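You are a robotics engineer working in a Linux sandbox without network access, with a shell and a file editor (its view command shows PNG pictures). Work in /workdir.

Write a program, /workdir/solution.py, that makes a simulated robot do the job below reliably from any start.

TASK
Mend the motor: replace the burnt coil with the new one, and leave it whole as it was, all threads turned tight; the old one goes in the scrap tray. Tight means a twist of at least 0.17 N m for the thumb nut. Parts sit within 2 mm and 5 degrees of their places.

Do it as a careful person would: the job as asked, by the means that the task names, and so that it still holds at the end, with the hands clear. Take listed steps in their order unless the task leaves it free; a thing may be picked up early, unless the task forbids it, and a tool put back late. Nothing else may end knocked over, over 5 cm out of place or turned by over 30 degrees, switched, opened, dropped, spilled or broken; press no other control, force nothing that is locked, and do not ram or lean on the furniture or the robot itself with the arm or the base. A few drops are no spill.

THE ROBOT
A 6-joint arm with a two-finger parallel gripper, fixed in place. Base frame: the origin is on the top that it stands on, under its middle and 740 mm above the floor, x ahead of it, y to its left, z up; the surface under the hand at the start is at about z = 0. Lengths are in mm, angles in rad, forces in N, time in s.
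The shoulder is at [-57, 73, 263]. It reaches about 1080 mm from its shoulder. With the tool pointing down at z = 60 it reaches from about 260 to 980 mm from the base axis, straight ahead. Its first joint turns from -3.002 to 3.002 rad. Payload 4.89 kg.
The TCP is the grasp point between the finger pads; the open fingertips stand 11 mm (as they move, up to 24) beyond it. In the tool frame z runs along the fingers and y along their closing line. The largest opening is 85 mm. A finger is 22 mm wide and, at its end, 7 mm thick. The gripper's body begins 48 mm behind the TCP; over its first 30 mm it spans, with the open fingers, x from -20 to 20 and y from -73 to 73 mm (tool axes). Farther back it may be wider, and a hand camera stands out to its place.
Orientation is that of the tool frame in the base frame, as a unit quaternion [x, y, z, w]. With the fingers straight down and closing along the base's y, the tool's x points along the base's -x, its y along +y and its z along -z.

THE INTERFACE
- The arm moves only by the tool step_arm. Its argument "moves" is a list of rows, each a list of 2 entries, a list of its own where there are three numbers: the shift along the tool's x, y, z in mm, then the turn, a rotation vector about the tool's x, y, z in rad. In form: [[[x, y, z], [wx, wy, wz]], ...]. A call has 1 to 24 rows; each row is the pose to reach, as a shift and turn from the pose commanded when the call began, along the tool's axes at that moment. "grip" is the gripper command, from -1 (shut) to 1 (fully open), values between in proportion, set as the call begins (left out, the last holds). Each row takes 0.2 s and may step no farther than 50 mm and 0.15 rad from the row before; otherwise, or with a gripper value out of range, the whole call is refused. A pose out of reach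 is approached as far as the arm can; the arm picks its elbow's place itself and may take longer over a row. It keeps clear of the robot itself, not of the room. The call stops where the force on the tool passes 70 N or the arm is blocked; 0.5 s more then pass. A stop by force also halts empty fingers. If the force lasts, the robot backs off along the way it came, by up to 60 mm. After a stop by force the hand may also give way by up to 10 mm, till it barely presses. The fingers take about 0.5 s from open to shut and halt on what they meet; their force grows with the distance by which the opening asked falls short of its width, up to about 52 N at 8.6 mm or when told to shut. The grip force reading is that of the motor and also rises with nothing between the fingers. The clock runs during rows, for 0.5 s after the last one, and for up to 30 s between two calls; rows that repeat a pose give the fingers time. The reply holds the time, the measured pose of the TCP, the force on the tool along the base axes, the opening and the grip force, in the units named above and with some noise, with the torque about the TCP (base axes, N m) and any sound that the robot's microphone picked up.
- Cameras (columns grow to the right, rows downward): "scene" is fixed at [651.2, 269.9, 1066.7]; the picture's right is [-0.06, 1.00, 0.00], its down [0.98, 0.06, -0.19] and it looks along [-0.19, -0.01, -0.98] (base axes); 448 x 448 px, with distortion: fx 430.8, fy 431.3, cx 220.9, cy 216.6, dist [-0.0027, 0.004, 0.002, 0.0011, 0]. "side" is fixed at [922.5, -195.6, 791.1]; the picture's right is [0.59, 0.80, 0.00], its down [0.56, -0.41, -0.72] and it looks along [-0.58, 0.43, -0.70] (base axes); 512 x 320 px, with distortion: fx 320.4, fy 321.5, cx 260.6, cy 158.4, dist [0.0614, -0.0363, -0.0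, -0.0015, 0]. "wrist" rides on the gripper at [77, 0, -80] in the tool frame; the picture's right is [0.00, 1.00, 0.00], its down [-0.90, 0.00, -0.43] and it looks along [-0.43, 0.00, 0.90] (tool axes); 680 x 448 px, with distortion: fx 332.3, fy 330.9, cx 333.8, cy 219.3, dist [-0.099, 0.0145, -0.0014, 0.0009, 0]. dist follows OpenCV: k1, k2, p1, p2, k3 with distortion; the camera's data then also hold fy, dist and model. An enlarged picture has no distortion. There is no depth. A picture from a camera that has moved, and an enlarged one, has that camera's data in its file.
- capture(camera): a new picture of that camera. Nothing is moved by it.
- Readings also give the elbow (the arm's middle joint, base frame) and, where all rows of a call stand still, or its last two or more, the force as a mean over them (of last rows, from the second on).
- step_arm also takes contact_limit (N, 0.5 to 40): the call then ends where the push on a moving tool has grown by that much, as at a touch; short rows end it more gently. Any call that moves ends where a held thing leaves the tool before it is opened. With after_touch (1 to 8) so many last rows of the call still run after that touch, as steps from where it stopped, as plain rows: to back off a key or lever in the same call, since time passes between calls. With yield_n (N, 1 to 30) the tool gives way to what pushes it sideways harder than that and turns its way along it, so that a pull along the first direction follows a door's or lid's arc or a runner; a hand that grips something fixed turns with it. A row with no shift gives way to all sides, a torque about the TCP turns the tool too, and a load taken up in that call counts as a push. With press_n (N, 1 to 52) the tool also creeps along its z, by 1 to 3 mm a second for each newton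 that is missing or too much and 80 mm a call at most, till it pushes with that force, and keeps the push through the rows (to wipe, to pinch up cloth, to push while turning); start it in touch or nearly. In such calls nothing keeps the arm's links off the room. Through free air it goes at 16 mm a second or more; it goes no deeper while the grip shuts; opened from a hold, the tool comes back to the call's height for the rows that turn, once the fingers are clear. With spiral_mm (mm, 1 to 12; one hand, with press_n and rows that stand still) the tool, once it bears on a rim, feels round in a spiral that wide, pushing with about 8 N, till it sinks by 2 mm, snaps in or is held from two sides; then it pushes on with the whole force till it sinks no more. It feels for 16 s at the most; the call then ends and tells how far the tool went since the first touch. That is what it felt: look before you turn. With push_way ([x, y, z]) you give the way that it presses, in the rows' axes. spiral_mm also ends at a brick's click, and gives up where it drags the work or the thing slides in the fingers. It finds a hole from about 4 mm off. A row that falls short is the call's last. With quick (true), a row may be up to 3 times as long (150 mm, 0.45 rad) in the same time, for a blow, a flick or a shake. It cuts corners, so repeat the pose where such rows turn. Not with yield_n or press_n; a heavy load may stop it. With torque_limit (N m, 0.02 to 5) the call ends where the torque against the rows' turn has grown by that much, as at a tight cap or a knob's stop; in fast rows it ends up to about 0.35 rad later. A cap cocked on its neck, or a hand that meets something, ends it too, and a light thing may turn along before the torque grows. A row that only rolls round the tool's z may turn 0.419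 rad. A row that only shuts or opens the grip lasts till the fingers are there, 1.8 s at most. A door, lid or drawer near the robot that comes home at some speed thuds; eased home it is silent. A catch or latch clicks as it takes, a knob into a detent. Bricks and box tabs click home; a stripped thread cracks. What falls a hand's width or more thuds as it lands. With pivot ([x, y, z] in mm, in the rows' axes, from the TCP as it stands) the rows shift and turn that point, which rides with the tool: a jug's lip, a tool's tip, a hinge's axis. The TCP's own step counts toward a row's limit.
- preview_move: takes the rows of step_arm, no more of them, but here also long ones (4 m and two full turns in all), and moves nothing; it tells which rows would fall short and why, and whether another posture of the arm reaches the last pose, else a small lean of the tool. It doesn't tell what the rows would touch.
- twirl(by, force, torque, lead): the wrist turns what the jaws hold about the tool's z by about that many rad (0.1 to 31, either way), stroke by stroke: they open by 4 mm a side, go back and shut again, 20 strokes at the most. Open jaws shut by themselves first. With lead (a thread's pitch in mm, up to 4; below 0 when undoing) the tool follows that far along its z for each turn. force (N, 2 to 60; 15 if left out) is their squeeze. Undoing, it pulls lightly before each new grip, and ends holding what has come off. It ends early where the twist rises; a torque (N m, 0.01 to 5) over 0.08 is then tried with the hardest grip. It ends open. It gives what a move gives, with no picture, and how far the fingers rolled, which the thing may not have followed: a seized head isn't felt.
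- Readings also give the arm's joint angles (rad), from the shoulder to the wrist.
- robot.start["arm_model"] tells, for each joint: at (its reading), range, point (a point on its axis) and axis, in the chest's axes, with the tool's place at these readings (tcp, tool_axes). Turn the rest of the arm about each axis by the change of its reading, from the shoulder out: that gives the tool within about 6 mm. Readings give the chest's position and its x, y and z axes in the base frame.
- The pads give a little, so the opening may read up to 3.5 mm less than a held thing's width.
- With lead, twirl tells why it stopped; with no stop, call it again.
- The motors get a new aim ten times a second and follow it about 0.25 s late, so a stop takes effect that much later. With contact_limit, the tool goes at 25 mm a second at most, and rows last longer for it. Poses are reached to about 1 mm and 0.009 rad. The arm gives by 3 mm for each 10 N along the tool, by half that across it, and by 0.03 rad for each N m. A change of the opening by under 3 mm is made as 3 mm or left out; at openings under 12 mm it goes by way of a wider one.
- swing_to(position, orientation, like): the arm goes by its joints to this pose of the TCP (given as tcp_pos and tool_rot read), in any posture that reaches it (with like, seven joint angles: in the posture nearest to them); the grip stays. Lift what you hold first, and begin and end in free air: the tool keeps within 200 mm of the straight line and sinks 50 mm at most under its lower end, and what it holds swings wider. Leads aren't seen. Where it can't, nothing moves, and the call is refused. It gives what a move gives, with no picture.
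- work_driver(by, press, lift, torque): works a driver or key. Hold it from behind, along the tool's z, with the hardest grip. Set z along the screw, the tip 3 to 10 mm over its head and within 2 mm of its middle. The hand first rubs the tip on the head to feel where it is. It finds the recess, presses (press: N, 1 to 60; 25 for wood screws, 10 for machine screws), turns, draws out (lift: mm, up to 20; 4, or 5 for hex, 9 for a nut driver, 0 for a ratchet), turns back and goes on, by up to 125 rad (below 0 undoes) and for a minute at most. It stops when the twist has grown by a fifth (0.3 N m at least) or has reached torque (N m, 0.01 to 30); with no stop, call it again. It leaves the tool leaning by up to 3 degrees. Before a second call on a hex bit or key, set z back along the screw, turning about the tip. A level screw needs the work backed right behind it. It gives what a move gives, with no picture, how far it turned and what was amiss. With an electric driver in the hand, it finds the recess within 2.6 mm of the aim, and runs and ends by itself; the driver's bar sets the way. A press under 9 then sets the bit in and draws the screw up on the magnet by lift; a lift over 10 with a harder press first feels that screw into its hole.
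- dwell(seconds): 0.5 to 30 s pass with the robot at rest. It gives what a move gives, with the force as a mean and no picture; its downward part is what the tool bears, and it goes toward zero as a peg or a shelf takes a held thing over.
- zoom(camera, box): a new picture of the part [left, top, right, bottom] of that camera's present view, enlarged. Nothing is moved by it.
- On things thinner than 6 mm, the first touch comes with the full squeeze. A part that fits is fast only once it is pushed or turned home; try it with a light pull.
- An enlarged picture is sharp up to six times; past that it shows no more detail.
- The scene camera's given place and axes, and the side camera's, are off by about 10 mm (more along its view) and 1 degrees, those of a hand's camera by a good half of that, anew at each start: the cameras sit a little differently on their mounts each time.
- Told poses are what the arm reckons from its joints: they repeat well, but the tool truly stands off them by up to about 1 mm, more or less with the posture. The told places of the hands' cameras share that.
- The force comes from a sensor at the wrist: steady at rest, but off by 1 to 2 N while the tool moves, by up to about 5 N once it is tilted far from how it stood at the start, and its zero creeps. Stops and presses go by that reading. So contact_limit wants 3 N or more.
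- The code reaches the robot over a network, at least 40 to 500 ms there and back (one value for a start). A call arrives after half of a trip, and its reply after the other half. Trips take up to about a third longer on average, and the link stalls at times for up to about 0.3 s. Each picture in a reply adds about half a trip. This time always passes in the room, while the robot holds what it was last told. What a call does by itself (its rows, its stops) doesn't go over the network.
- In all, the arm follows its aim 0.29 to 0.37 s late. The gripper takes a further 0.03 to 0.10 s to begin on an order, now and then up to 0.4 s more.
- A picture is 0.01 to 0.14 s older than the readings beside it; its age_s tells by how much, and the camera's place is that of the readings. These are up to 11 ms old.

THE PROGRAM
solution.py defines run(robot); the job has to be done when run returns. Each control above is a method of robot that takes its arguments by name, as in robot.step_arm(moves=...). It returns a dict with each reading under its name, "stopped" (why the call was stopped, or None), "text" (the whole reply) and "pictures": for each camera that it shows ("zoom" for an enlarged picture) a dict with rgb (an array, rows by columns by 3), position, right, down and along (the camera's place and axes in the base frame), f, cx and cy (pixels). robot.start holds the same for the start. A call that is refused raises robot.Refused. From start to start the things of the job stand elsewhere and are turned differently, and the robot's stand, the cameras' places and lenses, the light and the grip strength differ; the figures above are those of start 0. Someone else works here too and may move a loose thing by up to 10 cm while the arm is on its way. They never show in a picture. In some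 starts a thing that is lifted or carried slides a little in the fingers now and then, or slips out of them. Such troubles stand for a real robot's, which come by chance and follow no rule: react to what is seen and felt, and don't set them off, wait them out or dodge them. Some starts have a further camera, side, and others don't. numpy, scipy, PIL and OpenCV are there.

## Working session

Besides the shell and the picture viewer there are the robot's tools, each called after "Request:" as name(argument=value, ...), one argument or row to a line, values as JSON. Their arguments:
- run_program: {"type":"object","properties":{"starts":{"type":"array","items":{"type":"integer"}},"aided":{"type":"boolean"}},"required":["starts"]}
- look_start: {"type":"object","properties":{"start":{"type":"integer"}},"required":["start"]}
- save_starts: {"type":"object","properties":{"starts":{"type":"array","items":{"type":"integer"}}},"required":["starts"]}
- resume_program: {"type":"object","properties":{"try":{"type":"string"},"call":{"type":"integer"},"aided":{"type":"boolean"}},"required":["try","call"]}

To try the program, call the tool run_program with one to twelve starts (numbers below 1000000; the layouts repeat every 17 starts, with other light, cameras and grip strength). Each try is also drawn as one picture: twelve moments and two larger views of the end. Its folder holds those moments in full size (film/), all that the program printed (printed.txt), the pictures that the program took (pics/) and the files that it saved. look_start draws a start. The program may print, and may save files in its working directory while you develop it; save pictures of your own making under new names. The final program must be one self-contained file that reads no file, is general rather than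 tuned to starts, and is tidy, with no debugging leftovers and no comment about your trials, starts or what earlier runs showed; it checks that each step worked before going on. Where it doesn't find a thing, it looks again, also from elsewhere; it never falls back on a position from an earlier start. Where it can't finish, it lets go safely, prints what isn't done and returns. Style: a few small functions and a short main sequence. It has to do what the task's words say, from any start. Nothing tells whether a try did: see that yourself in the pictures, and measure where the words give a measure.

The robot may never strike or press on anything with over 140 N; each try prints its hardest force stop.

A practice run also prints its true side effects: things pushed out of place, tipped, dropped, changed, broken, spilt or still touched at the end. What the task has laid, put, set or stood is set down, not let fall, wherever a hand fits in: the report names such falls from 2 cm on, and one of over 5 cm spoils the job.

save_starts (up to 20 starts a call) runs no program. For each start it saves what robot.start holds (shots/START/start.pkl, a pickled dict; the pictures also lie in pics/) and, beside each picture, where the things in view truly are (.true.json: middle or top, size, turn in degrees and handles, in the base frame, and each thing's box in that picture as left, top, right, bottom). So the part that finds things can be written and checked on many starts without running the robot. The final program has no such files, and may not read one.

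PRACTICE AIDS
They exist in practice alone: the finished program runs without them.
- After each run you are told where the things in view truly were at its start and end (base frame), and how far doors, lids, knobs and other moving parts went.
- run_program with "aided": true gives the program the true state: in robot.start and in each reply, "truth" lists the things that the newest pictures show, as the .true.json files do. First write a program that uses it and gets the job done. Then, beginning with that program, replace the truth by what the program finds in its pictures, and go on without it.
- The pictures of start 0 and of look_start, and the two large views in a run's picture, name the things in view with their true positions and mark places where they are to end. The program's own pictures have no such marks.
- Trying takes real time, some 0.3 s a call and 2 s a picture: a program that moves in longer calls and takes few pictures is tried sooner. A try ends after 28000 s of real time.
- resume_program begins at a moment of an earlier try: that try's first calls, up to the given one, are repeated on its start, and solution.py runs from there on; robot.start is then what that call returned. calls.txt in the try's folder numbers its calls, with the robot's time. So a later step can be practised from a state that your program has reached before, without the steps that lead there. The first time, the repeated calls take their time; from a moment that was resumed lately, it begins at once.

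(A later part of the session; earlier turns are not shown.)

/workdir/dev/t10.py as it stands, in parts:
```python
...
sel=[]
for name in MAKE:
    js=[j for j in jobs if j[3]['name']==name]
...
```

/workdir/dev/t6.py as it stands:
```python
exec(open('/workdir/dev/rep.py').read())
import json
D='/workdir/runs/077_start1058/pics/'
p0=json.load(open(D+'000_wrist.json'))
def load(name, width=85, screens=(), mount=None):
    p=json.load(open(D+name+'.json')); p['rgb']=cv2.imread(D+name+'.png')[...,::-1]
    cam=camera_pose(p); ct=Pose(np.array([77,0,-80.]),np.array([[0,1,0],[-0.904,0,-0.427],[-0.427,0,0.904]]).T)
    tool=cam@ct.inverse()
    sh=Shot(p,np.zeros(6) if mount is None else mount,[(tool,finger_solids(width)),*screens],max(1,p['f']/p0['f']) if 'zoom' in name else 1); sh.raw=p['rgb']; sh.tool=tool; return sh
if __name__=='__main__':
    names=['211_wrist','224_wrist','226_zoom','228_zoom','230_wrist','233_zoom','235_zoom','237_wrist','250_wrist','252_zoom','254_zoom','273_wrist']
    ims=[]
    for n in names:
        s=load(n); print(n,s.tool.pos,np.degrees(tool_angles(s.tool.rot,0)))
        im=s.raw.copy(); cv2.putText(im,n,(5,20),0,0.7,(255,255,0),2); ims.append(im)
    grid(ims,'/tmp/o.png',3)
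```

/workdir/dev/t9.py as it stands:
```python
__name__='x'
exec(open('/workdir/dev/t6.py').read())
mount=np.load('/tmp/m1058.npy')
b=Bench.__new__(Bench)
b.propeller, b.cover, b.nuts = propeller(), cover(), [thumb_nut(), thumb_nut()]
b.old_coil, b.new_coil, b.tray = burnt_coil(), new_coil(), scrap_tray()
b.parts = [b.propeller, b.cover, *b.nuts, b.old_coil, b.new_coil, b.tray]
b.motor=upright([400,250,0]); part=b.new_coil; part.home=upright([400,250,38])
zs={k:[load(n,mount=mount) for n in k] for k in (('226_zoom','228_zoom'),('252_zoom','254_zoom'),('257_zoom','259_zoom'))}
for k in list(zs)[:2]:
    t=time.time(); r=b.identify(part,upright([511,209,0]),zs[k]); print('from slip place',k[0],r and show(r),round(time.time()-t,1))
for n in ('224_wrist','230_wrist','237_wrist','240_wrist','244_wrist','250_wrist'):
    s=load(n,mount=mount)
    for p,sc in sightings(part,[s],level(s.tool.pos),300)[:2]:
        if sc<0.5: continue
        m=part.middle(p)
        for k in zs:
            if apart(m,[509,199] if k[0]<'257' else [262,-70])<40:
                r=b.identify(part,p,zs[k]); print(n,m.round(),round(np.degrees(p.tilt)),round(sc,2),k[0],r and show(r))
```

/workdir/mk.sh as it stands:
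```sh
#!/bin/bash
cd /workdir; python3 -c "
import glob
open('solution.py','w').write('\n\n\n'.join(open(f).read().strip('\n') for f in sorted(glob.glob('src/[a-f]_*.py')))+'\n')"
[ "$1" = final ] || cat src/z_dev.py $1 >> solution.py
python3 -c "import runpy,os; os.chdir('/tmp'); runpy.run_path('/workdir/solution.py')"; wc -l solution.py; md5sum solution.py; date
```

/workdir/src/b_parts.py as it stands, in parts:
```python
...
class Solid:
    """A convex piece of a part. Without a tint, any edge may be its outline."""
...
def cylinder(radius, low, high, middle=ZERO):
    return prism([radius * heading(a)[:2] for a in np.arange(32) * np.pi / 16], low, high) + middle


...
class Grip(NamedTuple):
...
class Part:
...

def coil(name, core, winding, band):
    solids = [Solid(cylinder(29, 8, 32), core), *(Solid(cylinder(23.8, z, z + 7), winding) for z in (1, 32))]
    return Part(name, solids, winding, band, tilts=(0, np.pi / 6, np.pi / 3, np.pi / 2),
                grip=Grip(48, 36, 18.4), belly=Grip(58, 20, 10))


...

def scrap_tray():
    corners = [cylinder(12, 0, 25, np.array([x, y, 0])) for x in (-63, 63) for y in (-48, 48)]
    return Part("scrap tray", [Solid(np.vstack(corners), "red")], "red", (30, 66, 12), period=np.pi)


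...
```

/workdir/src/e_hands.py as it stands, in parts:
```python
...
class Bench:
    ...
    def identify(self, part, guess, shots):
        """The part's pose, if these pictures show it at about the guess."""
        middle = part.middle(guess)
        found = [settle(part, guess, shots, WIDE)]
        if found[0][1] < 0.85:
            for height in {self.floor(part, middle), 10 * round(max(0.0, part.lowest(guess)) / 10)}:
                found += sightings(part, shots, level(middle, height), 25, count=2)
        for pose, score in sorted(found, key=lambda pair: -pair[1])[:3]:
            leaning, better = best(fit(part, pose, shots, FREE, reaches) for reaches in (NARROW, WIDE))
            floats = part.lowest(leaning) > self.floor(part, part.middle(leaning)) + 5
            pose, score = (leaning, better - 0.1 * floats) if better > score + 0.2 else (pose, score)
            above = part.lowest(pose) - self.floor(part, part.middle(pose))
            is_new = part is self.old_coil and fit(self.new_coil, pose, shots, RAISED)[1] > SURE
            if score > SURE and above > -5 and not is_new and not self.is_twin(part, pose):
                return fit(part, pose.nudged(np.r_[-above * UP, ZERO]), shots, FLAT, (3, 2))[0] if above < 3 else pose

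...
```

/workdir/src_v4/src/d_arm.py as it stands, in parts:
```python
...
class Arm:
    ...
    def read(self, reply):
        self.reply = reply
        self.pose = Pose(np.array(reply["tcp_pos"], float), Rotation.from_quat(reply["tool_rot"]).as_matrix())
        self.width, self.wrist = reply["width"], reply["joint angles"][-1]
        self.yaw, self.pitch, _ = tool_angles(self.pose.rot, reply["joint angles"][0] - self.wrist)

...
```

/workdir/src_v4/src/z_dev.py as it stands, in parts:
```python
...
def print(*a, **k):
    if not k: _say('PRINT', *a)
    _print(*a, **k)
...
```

```bash
cd /workdir; python3 - <<'EOF'
p='/workdir/src/b_parts.py'; s=open(p).read()
old=s[s.index('def coil(name'):s.index('def scrap_tray')]
new='''def coil(name, core, winding, band, tilts):
    solids = [Solid(cylinder(29, 8, 32), core), *(Solid(cylinder(23.8, z, z + 7), winding) for z in (1, 32))]
    return Part(name, solids, winding, band, tilts=tilts, grip=Grip(48, 36, 18.4), belly=Grip(58, 20, 10))


def new_coil():
    return coil("new coil", None, "copper", (18, 24, 39), (0, np.pi / 6, np.pi / 3, np.pi / 2))


def burnt_coil():
    return coil("burnt coil", "dark", "dark", (0, 27, 32), (0, np.pi / 2))


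'''
open(p,'w').write(s.replace(old,new))
EOF
sed -e "s/^for name in MAKE:/for name in ['burnt coil']:/" -e "s/\[:14\]/[:45]/g" dev/t10.py > dev/t11.py
export OMP_NUM_THREADS=1 OPENBLAS_NUM_THREADS=1; (timeout 540 python3 dev/t11.py src_v4 1 & timeout 540 python3 dev/t11.py src 1; wait); python3 - <<'EOF'
import pickle
a,b=[pickle.load(open('/tmp/reg_%s.pkl'%s,'rb')) for s in ('src_v4','src')]
print('none', sum(x[4] is None for x in a), sum(x[4] is None for x in b), len(a))
for x,y in zip(a,b):
    if (x[4] is None)!=(y[4] is None) or (x[4] and (abs(x[4][0]-y[4][0])>2 or abs(x[4][1]-y[4][1])>0.7)): print(x,y[4])
EOF
```

```text
src_v4 499 8
src 499 8
none 3 2 8
('051_start1', 177, 'burnt coil', 0, None) (150, 1.7)
```

```bash
cd /workdir; export OMP_NUM_THREADS=1 OPENBLAS_NUM_THREADS=1; rm -rf src_n; cp -r src src_n; sed -i 's/leaning, better = best(fit(part, pose, shots, FREE, reaches) for reaches in (NARROW, WIDE))/leaning, better = fit(part, pose, shots, FREE)/' src_n/e_hands.py
for s in src src_n; do sed -e "s#^exec(open('/workdir/dev/t6.py').read())#exec(open('/workdir/dev/t6.py').read().replace(\"rep.py').read()\",\"rep.py').read().replace('/workdir/src/','/workdir/$s/')\"))#" -e "s/^zs=/part.tilts=np.radians([0,15,45,75,90]); zs=/" dev/t9.py > /tmp/t9_$s.py; python3 /tmp/t9_$s.py > /tmp/t9_$s.txt & done; wait; tail -n 30 /tmp/t9_src.txt /tmp/t9_src_n.txt
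```

```text
==> /tmp/t9_src.txt <==
from slip place 226_zoom None 2.7
from slip place 252_zoom [506.79 218.26  21.52] tilt 61.1 yaw -14.0 2.6
224_wrist [509. 199.  29.] 45 0.62 226_zoom [509.1  216.78  21.23] tilt 60.3 yaw 3.9
224_wrist [509. 199.  29.] 45 0.62 252_zoom [506.83 218.3   21.59] tilt 61.3 yaw 3.4
237_wrist [510. 177.  30.] 45 0.75 226_zoom [509.1  216.78  21.18] tilt 60.5 yaw 5.5
237_wrist [510. 177.  30.] 45 0.75 252_zoom None
240_wrist [510. 167.  31.] 90 0.52 226_zoom [509.08 216.78  21.24] tilt 60.3 yaw 3.8
240_wrist [510. 167.  31.] 90 0.52 252_zoom None
244_wrist [509. 201.  28.] 45 0.64 226_zoom [509.12 216.79  21.31] tilt 60.5 yaw 9.2
244_wrist [509. 201.  28.] 45 0.64 252_zoom [506.83 218.3   21.58] tilt 61.3 yaw 3.3
250_wrist [509. 197.  28.] 45 0.93 226_zoom [509.1  216.79  21.32] tilt 60.6 yaw 9.0
250_wrist [509. 197.  28.] 45 0.93 252_zoom [506.83 218.3   21.58] tilt 61.3 yaw 3.3
250_wrist [267. -73.  30.] 75 0.65 257_zoom None

==> /tmp/t9_src_n.txt <==
from slip place 226_zoom None 2.5
from slip place 252_zoom None 2.4
224_wrist [509. 199.  29.] 45 0.62 226_zoom [509.07 216.77  21.22] tilt 60.3 yaw 4.1
224_wrist [509. 199.  29.] 45 0.62 252_zoom [506.83 218.3   21.59] tilt 61.3 yaw 3.4
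237_wrist [510. 177.  30.] 45 0.75 226_zoom [509.1  216.78  21.18] tilt 60.5 yaw 5.5
237_wrist [510. 177.  30.] 45 0.75 252_zoom None
240_wrist [510. 167.  31.] 90 0.52 226_zoom [509.07 216.77  21.22] tilt 60.3 yaw 4.1
240_wrist [510. 167.  31.] 90 0.52 252_zoom None
244_wrist [509. 201.  28.] 45 0.64 226_zoom [509.12 216.79  21.31] tilt 60.5 yaw 9.2
244_wrist [509. 201.  28.] 45 0.64 252_zoom [506.83 218.3   21.58] tilt 61.3 yaw 3.3
250_wrist [509. 197.  28.] 45 0.93 226_zoom [509.12 216.79  21.21] tilt 60.5 yaw 5.5
250_wrist [509. 197.  28.] 45 0.93 252_zoom [506.83 218.3   21.58] tilt 61.3 yaw 3.3
250_wrist [267. -73.  30.] 75 0.65 257_zoom None
```

```bash
cd /workdir; cp src_n/e_hands.py src/e_hands.py; ./mk.sh final; cp solution.py final_v5.py; diff final_v4.py final_v5.py; awk 'length>120' solution.py | wc -l; grep -n "truth\|open(\|pickle" solution.py
```

```text
1277 solution.py
7c3f1b21b3d7b0a13756e8fe7e0e3a1e  solution.py
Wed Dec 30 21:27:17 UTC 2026
187c187
<     tilts: tuple = (0.0,)     # the tilts at which it rests on a level top
---
>     tilts: tuple = (0.0,)     # the tilts at which it may come to rest
233c233
< def coil(name, core, winding, band):
---
> def coil(name, core, winding, band, tilts):
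235c235
<     return Part(name, solids, winding, band, tilts=(0, np.pi / 2), grip=Grip(48, 36, 18.4), belly=Grip(58, 20, 10))
---
>     return Part(name, solids, winding, band, tilts=tilts, grip=Grip(48, 36, 18.4), belly=Grip(58, 20, 10))
239c239
<     return coil("new coil", None, "copper", (18, 24, 39))
---
>     return coil("new coil", None, "copper", (18, 24, 39), (0, np.pi / 6, np.pi / 3, np.pi / 2))
243c243
<     return coil("burnt coil", "dark", "dark", (0, 27, 32))
---
>     return coil("burnt coil", "dark", "dark", (0, 27, 32), (0, np.pi / 2))
722c722,723
<             pose, score = (leaning, better) if better > score + 0.2 else (pose, score)
---
>             floats = part.lowest(leaning) > self.floor(part, part.middle(leaning)) + 5
>             pose, score = (leaning, better - 0.1 * floats) if better > score + 0.2 else (pose, score)
811a813,816
>     def balks(self, pos, yaw):
>         """How often the hand has been stopped on its way to this grasp."""
>         return sum(apart(pos, p) < 20 and abs(wrap(yaw - y, np.pi)) < 0.5 for p, y in self.blocked)
> 
819,820c824
<             cost += 30 * self.over_clutter(tool, grip.width + PLAY)
<             cost += sum(100 * (apart(pos, p) < 20 and abs(wrap(yaw - y, np.pi)) < 0.5) for p, y in self.blocked)
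---
>             cost += 30 * self.over_clutter(tool, grip.width + PLAY) + 100 * self.balks(pos, yaw)
829c833,834
<         """Brings the fingers, opened just wide enough, down round a part; tells by how much they stopped short."""
---
>         """Brings the fingers, opened just wide enough, down round a part; tells by how much they stopped short.
>         Where they have been stopped before, a shallower grip has to do."""
833c838
<         if np.linalg.norm(arm.pose.pos - pos) > 4.5:
---
>         if np.linalg.norm(arm.pose.pos - pos) > 4.5 + 2.5 * min(self.balks(pos, yaw), 4):
0
```

Request:
run_program(
  starts=[1060,1061,1062,1063,1064,1065,1066,1067,1068,1069,1070,1071],
)

```text
start 1060: the program ran to its end; ended at 948 s after 549 calls; force stops 0; side effects: none; picture: runs/082_start1060/film.png
truly, at the start (base frame, mm): new coil middle [616.0, 134.0, 20.0], turned 125.0 degrees; motor cover middle [450.0, 150.0, 81.0], turned 0.0 degrees; thumb nut middle [404.0, 150.0, 93.0], turned 0.0 degrees; thumb nut middle [496.0, 150.0, 93.0], turned 0.0 degrees; fan propeller middle [449.0, 164.0, 134.0], turned 0.0 degrees; burnt coil middle [450.0, 150.0, 58.0], turned 0.0 degrees; motor scrap top [799.0, 277.0, 4.0], turned -11.0 degrees
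truly, at the end (base frame, mm): new coil middle [450.0, 150.0, 58.0], turned 125.0 degrees; motor cover middle [450.0, 150.0, 81.0], turned 0.0 degrees; thumb nut middle [404.0, 150.0, 93.0], turned -131.0 degrees; thumb nut middle [496.0, 150.0, 93.0], turned -131.0 degrees; fan propeller middle [449.0, 164.0, 134.0], turned 0.0 degrees; burnt coil middle [799.0, 277.0, 24.0], turned 0.0 degrees; motor scrap top [799.0, 277.0, 4.0], turned -11.0 degrees; scrap tray middle [799.0, 277.0, 13.0], turned -11.0 degrees; rotor stand middle [640.0, 260.0, 8.0], turned 0.0 degrees; washer rest middle [810.0, -90.0, 7.0], turned -9.0 degrees
The thumb nuts took a twist of 0.49 and 0.50 N m.
The motor is mended.

start 1061: the program ran to its end; ended at 1060 s after 558 calls; force stops 0; side effects: none; picture: runs/082_start1061/film.png
truly, at the start (base frame, mm): motor rotor middle [450.0, 100.0, 86.0], turned 0.0 degrees; new coil middle [532.0, 238.0, 20.0], turned 112.0 degrees; motor cover middle [450.0, 100.0, 81.0], turned 0.0 degrees; thumb nut middle [404.0, 100.0, 93.0], turned 0.0 degrees; thumb nut middle [496.0, 100.0, 93.0], turned 0.0 degrees; fan propeller middle [449.0, 114.0, 134.0], turned 0.0 degrees; burnt coil middle [450.0, 100.0, 58.0], turned 0.0 degrees; motor scrap top [752.0, 57.0, 4.0], turned -7.0 degrees; pivot block middle [310.0, -220.0, 15.0], turned -14.0 degrees
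truly, at the end (base frame, mm): new coil middle [450.0, 100.0, 58.0], turned 111.0 degrees; motor cover middle [450.0, 100.0, 81.0], turned 0.0 degrees; thumb nut middle [404.0, 100.0, 93.0], turned -55.0 degrees; thumb nut middle [496.0, 100.0, 93.0], turned -132.0 degrees; fan propeller middle [449.0, 114.0, 134.0], turned 0.0 degrees; burnt coil middle [752.0, 58.0, 24.0], turned 0.0 degrees; motor scrap top [752.0, 57.0, 4.0], turned -7.0 degrees; scrap tray middle [752.0, 57.0, 13.0], turned -7.0 degrees; washer rest middle [810.0, -140.0, 7.0], turned -9.0 degrees; rotor stand middle [640.0, 210.0, 8.0], turned 0.0 degrees
The thumb nuts took a twist of 0.44 and 0.43 N m.
The motor is mended.

start 1062: the program ran to its end; ended at 1009 s after 540 calls; force stops 0; side effects: none; picture: runs/082_start1062/film.png
truly, at the start (base frame, mm): new coil middle [471.0, 21.0, 20.0], turned -139.0 degrees; motor cover middle [350.0, 150.0, 81.0], turned 0.0 degrees; thumb nut middle [304.0, 150.0, 93.0], turned 0.0 degrees; thumb nut middle [396.0, 150.0, 93.0], turned 0.0 degrees; fan propeller middle [349.0, 164.0, 134.0], turned 0.0 degrees; burnt coil middle [350.0, 150.0, 58.0], turned 0.0 degrees; motor scrap top [699.0, 227.0, 4.0], turned 37.0 degrees; fan motor leaflet middle [377.0, 463.0, 133.0], turned -3.0 degrees; rotor stand middle [540.0, 260.0, 8.0], turned 0.0 degrees
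truly, at the end (base frame, mm): new coil middle [350.0, 150.0, 58.0], turned -139.0 degrees; motor cover middle [350.0, 150.0, 81.0], turned 0.0 degrees; thumb nut middle [304.0, 150.0, 93.0], turned -39.0 degrees; thumb nut middle [396.0, 150.0, 93.0], turned -80.0 degrees; fan propeller middle [349.0, 164.0, 134.0], turned 0.0 degrees; burnt coil middle [699.0, 227.0, 24.0], turned 0.0 degrees; motor scrap top [699.0, 227.0, 4.0], turned 37.0 degrees; scrap tray middle [699.0, 227.0, 13.0], turned 37.0 degrees; rotor stand middle [540.0, 260.0, 8.0], turned 0.0 degrees; washer rest middle [710.0, -90.0, 7.0], turned -9.0 degrees
The thumb nuts took a twist of 0.46 and 0.42 N m.
The motor is mended.

start 1063: the program ran to its end; ended at 1104 s after 601 calls; force stops 0; side effects: none; picture: runs/082_start1063/film.png
truly, at the start (base frame, mm): new coil middle [610.0, 62.0, 20.0], turned 176.0 degrees; motor cover middle [400.0, 200.0, 81.0], turned 0.0 degrees; thumb nut middle [354.0, 200.0, 93.0], turned 0.0 degrees; thumb nut middle [446.0, 200.0, 93.0], turned 0.0 degrees; fan propeller middle [399.0, 214.0, 134.0], turned 0.0 degrees; motor scrap top [784.0, 310.0, 4.0], turned 18.0 degrees
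truly, at the end (base frame, mm): new coil middle [401.0, 199.0, 58.0], turned 176.0 degrees; motor cover middle [400.0, 200.0, 80.0], turned -1.0 degrees; thumb nut middle [354.0, 200.0, 93.0], turned -157.0 degrees; thumb nut middle [446.0, 200.0, 93.0], turned -155.0 degrees; fan propeller middle [399.0, 214.0, 134.0], turned 0.0 degrees; burnt coil middle [784.0, 310.0, 24.0], turned 0.0 degrees; motor scrap top [784.0, 310.0, 4.0], turned 18.0 degrees; scrap tray middle [784.0, 310.0, 13.0], turned 18.0 degrees; rotor stand middle [590.0, 310.0, 8.0], turned 0.0 degrees; washer rest middle [760.0, -40.0, 7.0], turned -9.0 degrees
Trouble: the fingers missed the new coil.
The thumb nuts took a twist of 0.50 and 0.43 N m.
The motor is mended.

start 1064: the program ran to its end; ended at 1266 s after 615 calls; force stops 0; side effects: none; picture: runs/082_start1064/film.png
truly, at the start (base frame, mm): new coil middle [680.0, 120.0, 20.0], turned -68.0 degrees; motor cover middle [498.0, 151.0, 81.0], turned 0.0 degrees; thumb nut middle [452.0, 151.0, 93.0], turned 0.0 degrees; thumb nut middle [544.0, 151.0, 93.0], turned 0.0 degrees; fan propeller middle [497.0, 165.0, 134.0], turned 0.0 degrees; burnt coil middle [498.0, 151.0, 58.0], turned 0.0 degrees; motor scrap top [880.0, 231.0, 4.0], turned -18.0 degrees
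truly, at the end (base frame, mm): new coil middle [498.0, 151.0, 58.0], turned -68.0 degrees; motor cover middle [498.0, 151.0, 81.0], turned 0.0 degrees; thumb nut middle [452.0, 151.0, 93.0], turned -133.0 degrees; thumb nut middle [544.0, 151.0, 93.0], turned -174.0 degrees; fan propeller middle [496.0, 165.0, 134.0], turned 0.0 degrees; burnt coil middle [880.0, 231.0, 24.0], turned 3.0 degrees; motor scrap top [880.0, 231.0, 4.0], turned -18.0 degrees; scrap tray middle [880.0, 231.0, 13.0], turned -18.0 degrees; rotor stand middle [688.0, 261.0, 8.0], turned 0.0 degrees; washer rest middle [858.0, -89.0, 7.0], turned -9.0 degrees
Trouble: the thumb nut slipped out of the fingers.
Trouble: the fingers missed the new coil.
The thumb nuts took a twist of 0.43 and 0.43 N m.
The motor is mended.

start 1065: the program ran to its end; ended at 1187 s after 570 calls; force stops 0; side effects: none; picture: runs/082_start1065/film.png
truly, at the start (base frame, mm): motor rotor middle [500.0, 250.0, 86.0], turned 0.0 degrees; new coil middle [506.0, 97.0, 20.0], turned -36.0 degrees; motor cover middle [500.0, 250.0, 81.0], turned 0.0 degrees; thumb nut middle [454.0, 250.0, 93.0], turned 0.0 degrees; thumb nut middle [546.0, 250.0, 93.0], turned 0.0 degrees; fan propeller middle [499.0, 264.0, 134.0], turned 0.0 degrees; burnt coil middle [500.0, 250.0, 58.0], turned 0.0 degrees; motor scrap top [796.0, 199.0, 4.0], turned 8.0 degrees; pivot block middle [360.0, -70.0, 15.0], turned -14.0 degrees
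truly, at the end (base frame, mm): new coil middle [500.0, 251.0, 58.0], turned -36.0 degrees; motor cover middle [500.0, 251.0, 81.0], turned -1.0 degrees; thumb nut middle [454.0, 250.0, 93.0], turned -130.0 degrees; thumb nut middle [546.0, 250.0, 93.0], turned -132.0 degrees; fan propeller middle [499.0, 264.0, 134.0], turned -1.0 degrees; burnt coil middle [796.0, 198.0, 24.0], turned 0.0 degrees; motor scrap top [796.0, 199.0, 4.0], turned 8.0 degrees; scrap tray middle [796.0, 199.0, 13.0], turned 8.0 degrees; washer rest middle [860.0, 10.0, 7.0], turned -9.0 degrees; rotor stand middle [690.0, 360.0, 8.0], turned 0.0 degrees
The thumb nuts took a twist of 0.45 and 0.44 N m.
Trouble: the propeller is not where it was.
The motor is mended.

start 1066: the program ran to its end; ended at 1290 s after 598 calls; force stops 0; side effects: none; picture: runs/082_start1066/film.png
truly, at the start (base frame, mm): new coil middle [624.0, 271.0, 20.0], turned 59.0 degrees; motor cover middle [449.0, 250.0, 81.0], turned 0.0 degrees; thumb nut middle [403.0, 250.0, 93.0], turned 0.0 degrees; thumb nut middle [495.0, 250.0, 93.0], turned 0.0 degrees; fan propeller middle [447.0, 264.0, 134.0], turned 0.0 degrees; burnt coil middle [449.0, 250.0, 58.0], turned 0.0 degrees; motor scrap top [832.0, 242.0, 4.0], turned 37.0 degrees
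truly, at the end (base frame, mm): new coil middle [449.0, 249.0, 58.0], turned 57.0 degrees; motor cover middle [449.0, 250.0, 81.0], turned 0.0 degrees; thumb nut middle [403.0, 250.0, 93.0], turned 167.0 degrees; thumb nut middle [495.0, 250.0, 93.0], turned -124.0 degrees; fan propeller middle [448.0, 264.0, 134.0], turned 0.0 degrees; burnt coil middle [831.0, 242.0, 24.0], turned 0.0 degrees; motor scrap top [832.0, 242.0, 4.0], turned 37.0 degrees; scrap tray middle [832.0, 242.0, 13.0], turned 37.0 degrees; washer rest middle [809.0, 10.0, 7.0], turned -9.0 degrees; rotor stand middle [639.0, 360.0, 8.0], turned 0.0 degrees
The thumb nuts took a twist of 0.43 and 0.43 N m.
The motor is mended.

start 1067: the program ran to its end; ended at 1230 s after 581 calls; force stops 0; side effects: none; picture: runs/082_start1067/film.png
truly, at the start (base frame, mm): new coil middle [512.0, 58.0, 20.0], turned -63.0 degrees; motor cover middle [350.0, 250.0, 81.0], turned 0.0 degrees; thumb nut middle [304.0, 250.0, 93.0], turned 0.0 degrees; thumb nut middle [396.0, 250.0, 93.0], turned 0.0 degrees; fan propeller middle [349.0, 264.0, 134.0], turned 0.0 degrees; burnt coil middle [350.0, 250.0, 58.0], turned 0.0 degrees; motor scrap top [614.0, 185.0, 4.0], turned -177.0 degrees; rotor stand middle [540.0, 360.0, 8.0], turned 0.0 degrees; fan motor leaflet middle [277.0, 560.0, 133.0], turned 11.0 degrees; scrap tray middle [614.0, 185.0, 13.0], turned -177.0 degrees
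truly, at the end (base frame, mm): new coil middle [350.0, 250.0, 58.0], turned -63.0 degrees; motor cover middle [350.0, 250.0, 81.0], turned 0.0 degrees; thumb nut middle [304.0, 250.0, 93.0], turned -130.0 degrees; thumb nut middle [396.0, 250.0, 93.0], turned -129.0 degrees; fan propeller middle [348.0, 264.0, 134.0], turned 0.0 degrees; burnt coil middle [614.0, 185.0, 24.0], turned 1.0 degrees; motor scrap top [614.0, 185.0, 4.0], turned -177.0 degrees; scrap tray middle [614.0, 185.0, 13.0], turned -177.0 degrees; washer rest middle [710.0, 10.0, 7.0], turned -9.0 degrees; rotor stand middle [540.0, 360.0, 8.0], turned 0.0 degrees
Trouble: the thumb nut slipped out of the fingers.
Trouble: the thumb nut is not where it was.
The thumb nuts took a twist of 0.35 and 0.48 N m.
The motor is mended.

start 1068: the program ran to its end; ended at 1153 s after 551 calls; force stops 0; side effects: none; picture: runs/082_start1068/film.png
truly, at the start (base frame, mm): new coil middle [513.0, 111.0, 20.0], turned -18.0 degrees; motor cover middle [350.0, 200.0, 81.0], turned 0.0 degrees; thumb nut middle [304.0, 200.0, 93.0], turned 0.0 degrees; thumb nut middle [396.0, 200.0, 93.0], turned 0.0 degrees; fan propeller middle [349.0, 214.0, 134.0], turned 0.0 degrees; motor scrap top [722.0, 211.0, 4.0], turned 4.0 degrees; scrap tray middle [722.0, 211.0, 13.0], turned 4.0 degrees; rotor stand middle [540.0, 310.0, 8.0], turned 0.0 degrees
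truly, at the end (base frame, mm): new coil middle [350.0, 200.0, 58.0], turned -18.0 degrees; motor cover middle [350.0, 200.0, 81.0], turned 0.0 degrees; thumb nut middle [304.0, 200.0, 93.0], turned -118.0 degrees; thumb nut middle [396.0, 200.0, 93.0], turned -132.0 degrees; fan propeller middle [349.0, 214.0, 134.0], turned -1.0 degrees; burnt coil middle [723.0, 211.0, 24.0], turned 0.0 degrees; motor scrap top [722.0, 211.0, 4.0], turned 4.0 degrees; scrap tray middle [722.0, 211.0, 13.0], turned 4.0 degrees; washer rest middle [710.0, -40.0, 7.0], turned -9.0 degrees; rotor stand middle [540.0, 310.0, 8.0], turned 0.0 degrees
The thumb nuts took a twist of 0.50 and 0.43 N m.
The motor is mended.

start 1069: the program ran to its end; ended at 1035 s after 584 calls; force stops 0; side effects: none; picture: runs/082_start1069/film.png
truly, at the start (base frame, mm): new coil middle [327.0, 75.0, 20.0], turned 76.0 degrees; motor cover middle [300.0, 200.0, 81.0], turned 0.0 degrees; thumb nut middle [254.0, 200.0, 93.0], turned 0.0 degrees; thumb nut middle [346.0, 200.0, 93.0], turned 0.0 degrees; fan propeller middle [299.0, 214.0, 134.0], turned 0.0 degrees; burnt coil middle [300.0, 200.0, 58.0], turned 0.0 degrees; motor scrap top [565.0, 184.0, 4.0], turned -88.0 degrees; scrap tray middle [565.0, 184.0, 13.0], turned -88.0 degrees; rotor stand middle [490.0, 310.0, 8.0], turned 0.0 degrees; washer rest middle [660.0, -40.0, 7.0], turned -9.0 degrees; fan motor leaflet middle [179.0, 433.0, 133.0], turned 8.0 degrees
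truly, at the end (base frame, mm): new coil middle [300.0, 200.0, 58.0], turned 15.0 degrees; motor cover middle [300.0, 200.0, 81.0], turned 0.0 degrees; thumb nut middle [254.0, 200.0, 93.0], turned -101.0 degrees; thumb nut middle [346.0, 200.0, 93.0], turned -135.0 degrees; fan propeller middle [299.0, 214.0, 134.0], turned 0.0 degrees; burnt coil middle [565.0, 184.0, 24.0], turned 0.0 degrees; motor scrap top [565.0, 184.0, 4.0], turned -88.0 degrees; scrap tray middle [565.0, 184.0, 13.0], turned -88.0 degrees; washer rest middle [660.0, -40.0, 7.0], turned -9.0 degrees; rotor stand middle [490.0, 310.0, 8.0], turned 0.0 degrees
The thumb nuts took a twist of 0.43 and 0.52 N m.
The motor is mended.

start 1070: the program ran to its end; ended at 1091 s after 595 calls; force stops 0; side effects: none; picture: runs/082_start1070/film.png
truly, at the start (base frame, mm): new coil middle [644.0, 224.0, 20.0], turned -114.0 degrees; motor cover middle [500.0, 200.0, 81.0], turned 0.0 degrees; thumb nut middle [454.0, 200.0, 93.0], turned 0.0 degrees; thumb nut middle [546.0, 200.0, 93.0], turned 0.0 degrees; fan propeller middle [499.0, 214.0, 134.0], turned 0.0 degrees; burnt coil middle [500.0, 200.0, 58.0], turned 0.0 degrees; motor scrap top [847.0, 320.0, 4.0], turned 15.0 degrees; pivot block middle [360.0, -120.0, 15.0], turned -14.0 degrees
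truly, at the end (base frame, mm): new coil middle [500.0, 200.0, 58.0], turned -115.0 degrees; motor cover middle [500.0, 200.0, 81.0], turned 0.0 degrees; thumb nut middle [454.0, 200.0, 93.0], turned -133.0 degrees; thumb nut middle [546.0, 200.0, 93.0], turned -131.0 degrees; fan propeller middle [499.0, 214.0, 134.0], turned 0.0 degrees; burnt coil middle [846.0, 320.0, 24.0], turned 0.0 degrees; motor scrap top [847.0, 320.0, 4.0], turned 15.0 degrees; scrap tray middle [847.0, 320.0, 13.0], turned 15.0 degrees; rotor stand middle [690.0, 310.0, 8.0], turned 0.0 degrees; washer rest middle [860.0, -40.0, 7.0], turned -9.0 degrees
Trouble: the cover slipped out of the fingers.
Trouble: the thumb nut is not where it was.
The thumb nuts took a twist of 0.45 and 0.46 N m.
The motor is mended.

start 1071: the program ran to its end; ended at 1172 s after 549 calls; force stops 0; side effects: none; picture: runs/082_start1071/film.png
truly, at the start (base frame, mm): new coil middle [461.0, 218.0, 20.0], turned 20.0 degrees; motor cover middle [300.0, 200.0, 81.0], turned 0.0 degrees; thumb nut middle [254.0, 200.0, 93.0], turned 0.0 degrees; thumb nut middle [346.0, 200.0, 93.0], turned 0.0 degrees; fan propeller middle [299.0, 214.0, 134.0], turned 0.0 degrees; burnt coil middle [300.0, 200.0, 58.0], turned 0.0 degrees; motor scrap top [699.0, 188.0, 4.0], turned -34.0 degrees; fan motor leaflet middle [252.0, 496.0, 133.0], turned -10.0 degrees
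truly, at the end (base frame, mm): new coil middle [300.0, 200.0, 58.0], turned 19.0 degrees; motor cover middle [300.0, 200.0, 81.0], turned -1.0 degrees; thumb nut middle [254.0, 200.0, 93.0], turned -88.0 degrees; thumb nut middle [346.0, 200.0, 93.0], turned -132.0 degrees; fan propeller middle [299.0, 214.0, 134.0], turned 0.0 degrees; burnt coil middle [699.0, 187.0, 24.0], turned 0.0 degrees; motor scrap top [699.0, 188.0, 4.0], turned -34.0 degrees; scrap tray middle [699.0, 188.0, 13.0], turned -34.0 degrees; washer rest middle [660.0, -40.0, 7.0], turned -9.0 degrees; rotor stand middle [490.0, 310.0, 8.0], turned 0.0 degrees
The thumb nuts took a twist of 0.54 and 0.51 N m.
The motor is mended.
```

```bash
cd /workdir; md5sum solution.py final_v5.py runs/082_start1071/solution.py; ls runs/082_start1071/film; python3 - <<'EOF'
import cv2, glob, numpy as np
ims=[]
for d in sorted(glob.glob('/workdir/runs/082_start*')):
    f=sorted(glob.glob(d+'/pics/*_zoom.png'),key=lambda f:int(f.split('/')[-1].split('_')[0]))
    a=[cv2.resize(cv2.imread(x),(340,224)) for x in (f[-5],f[-1])]
    im=np.hstack(a); cv2.putText(im,d[-4:],(5,22),0,0.8,(0,255,255),2); ims.append(im)
cv2.imwrite('/tmp/end.png',np.vstack([np.hstack(ims[i:i+3]) for i in range(0,12,3)]))
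EOF
```

```text
7c3f1b21b3d7b0a13756e8fe7e0e3a1e  solution.py
7c3f1b21b3d7b0a13756e8fe7e0e3a1e  final_v5.py
7c3f1b21b3d7b0a13756e8fe7e0e3a1e  runs/082_start1071/solution.py
00_0s.png
01_39s.png
02_79s.png
03_131s.png
04_190s.png
05_269s.png
06_375s.png
07_516s.png
08_673s.png
09_859s.png
10_1004s.png
11_1172s.png
```

View /tmp/end.png

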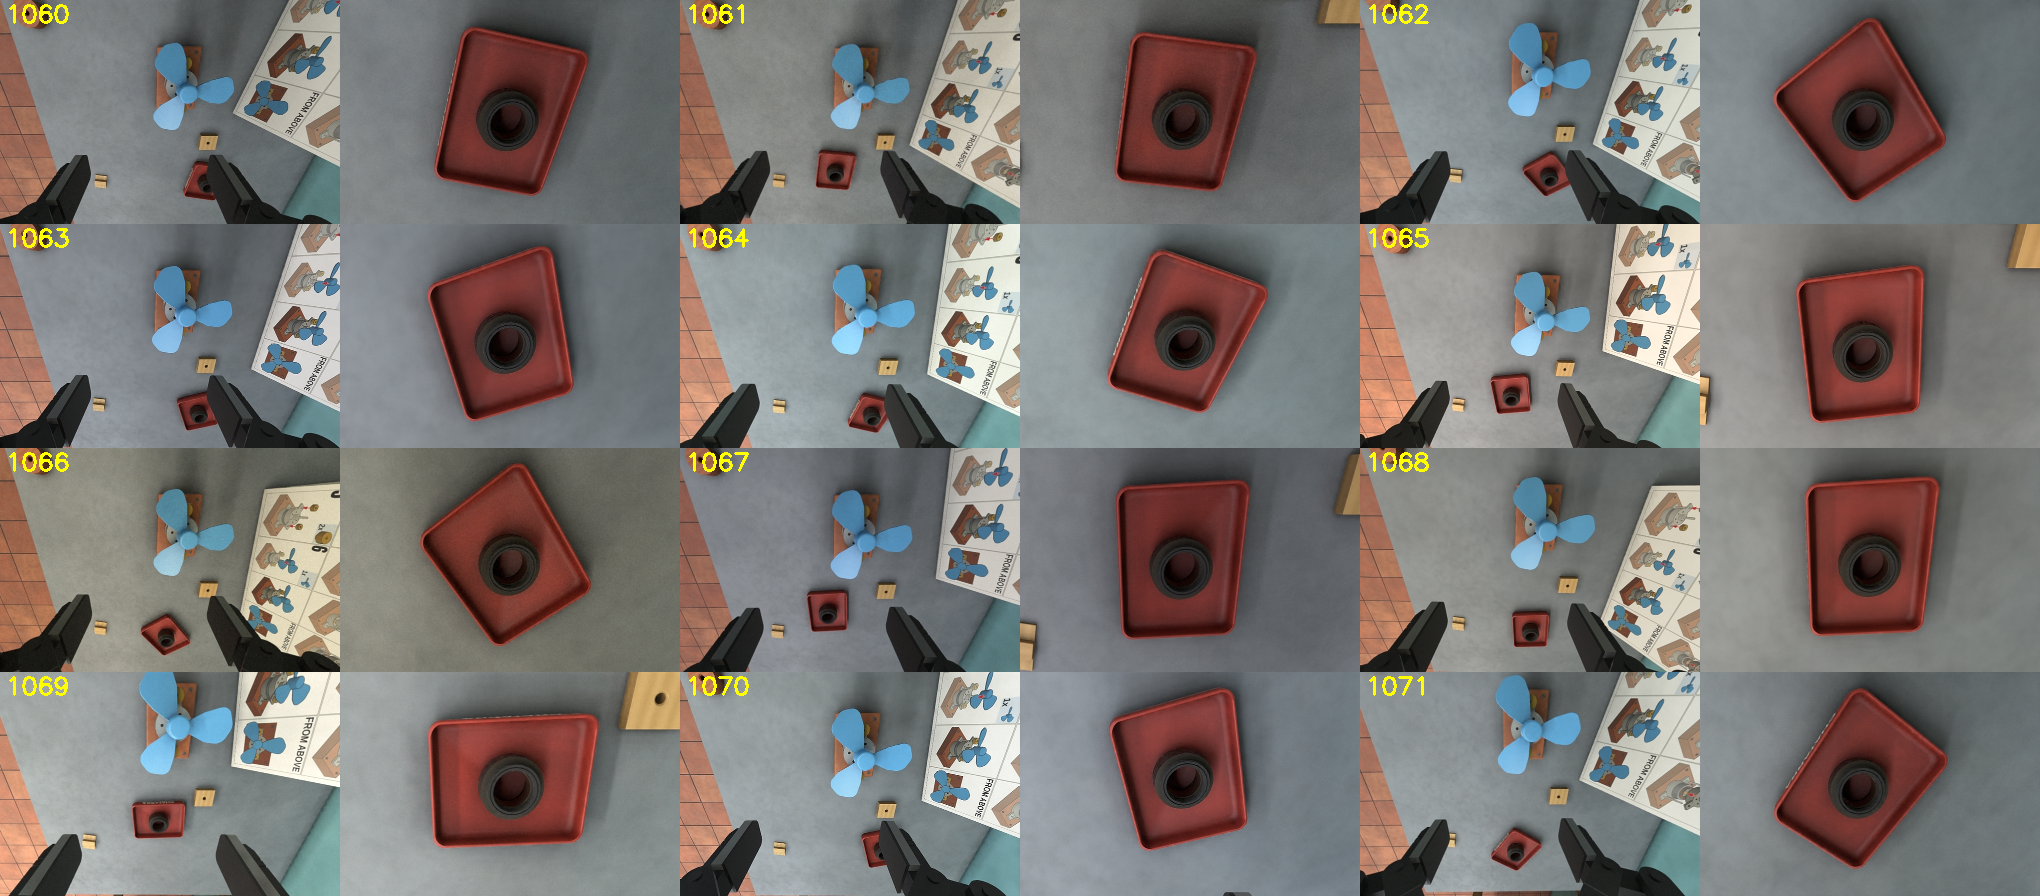

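View /workdir/runs/082_start1070/film.png

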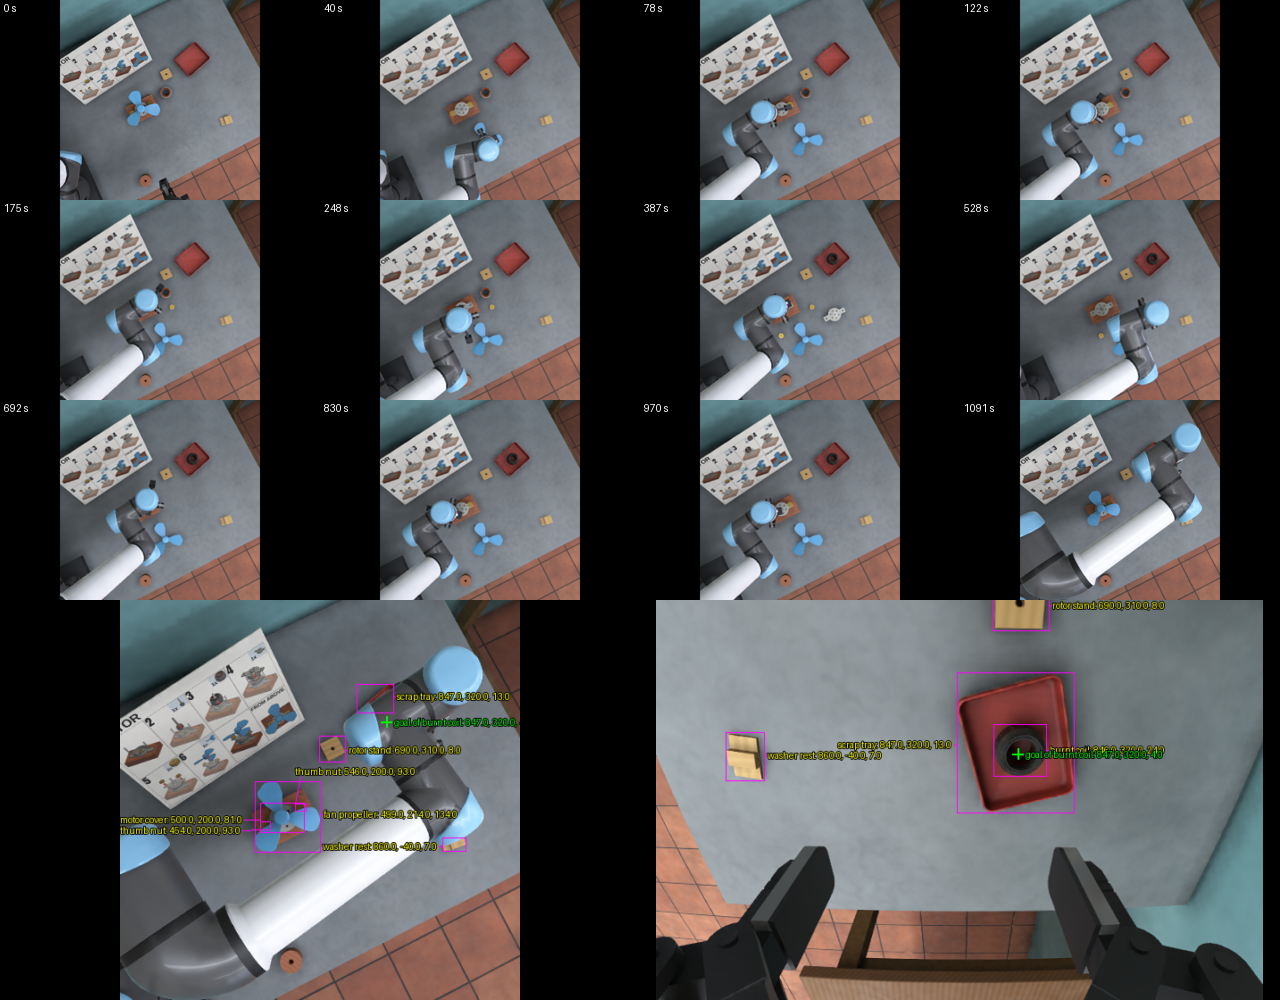

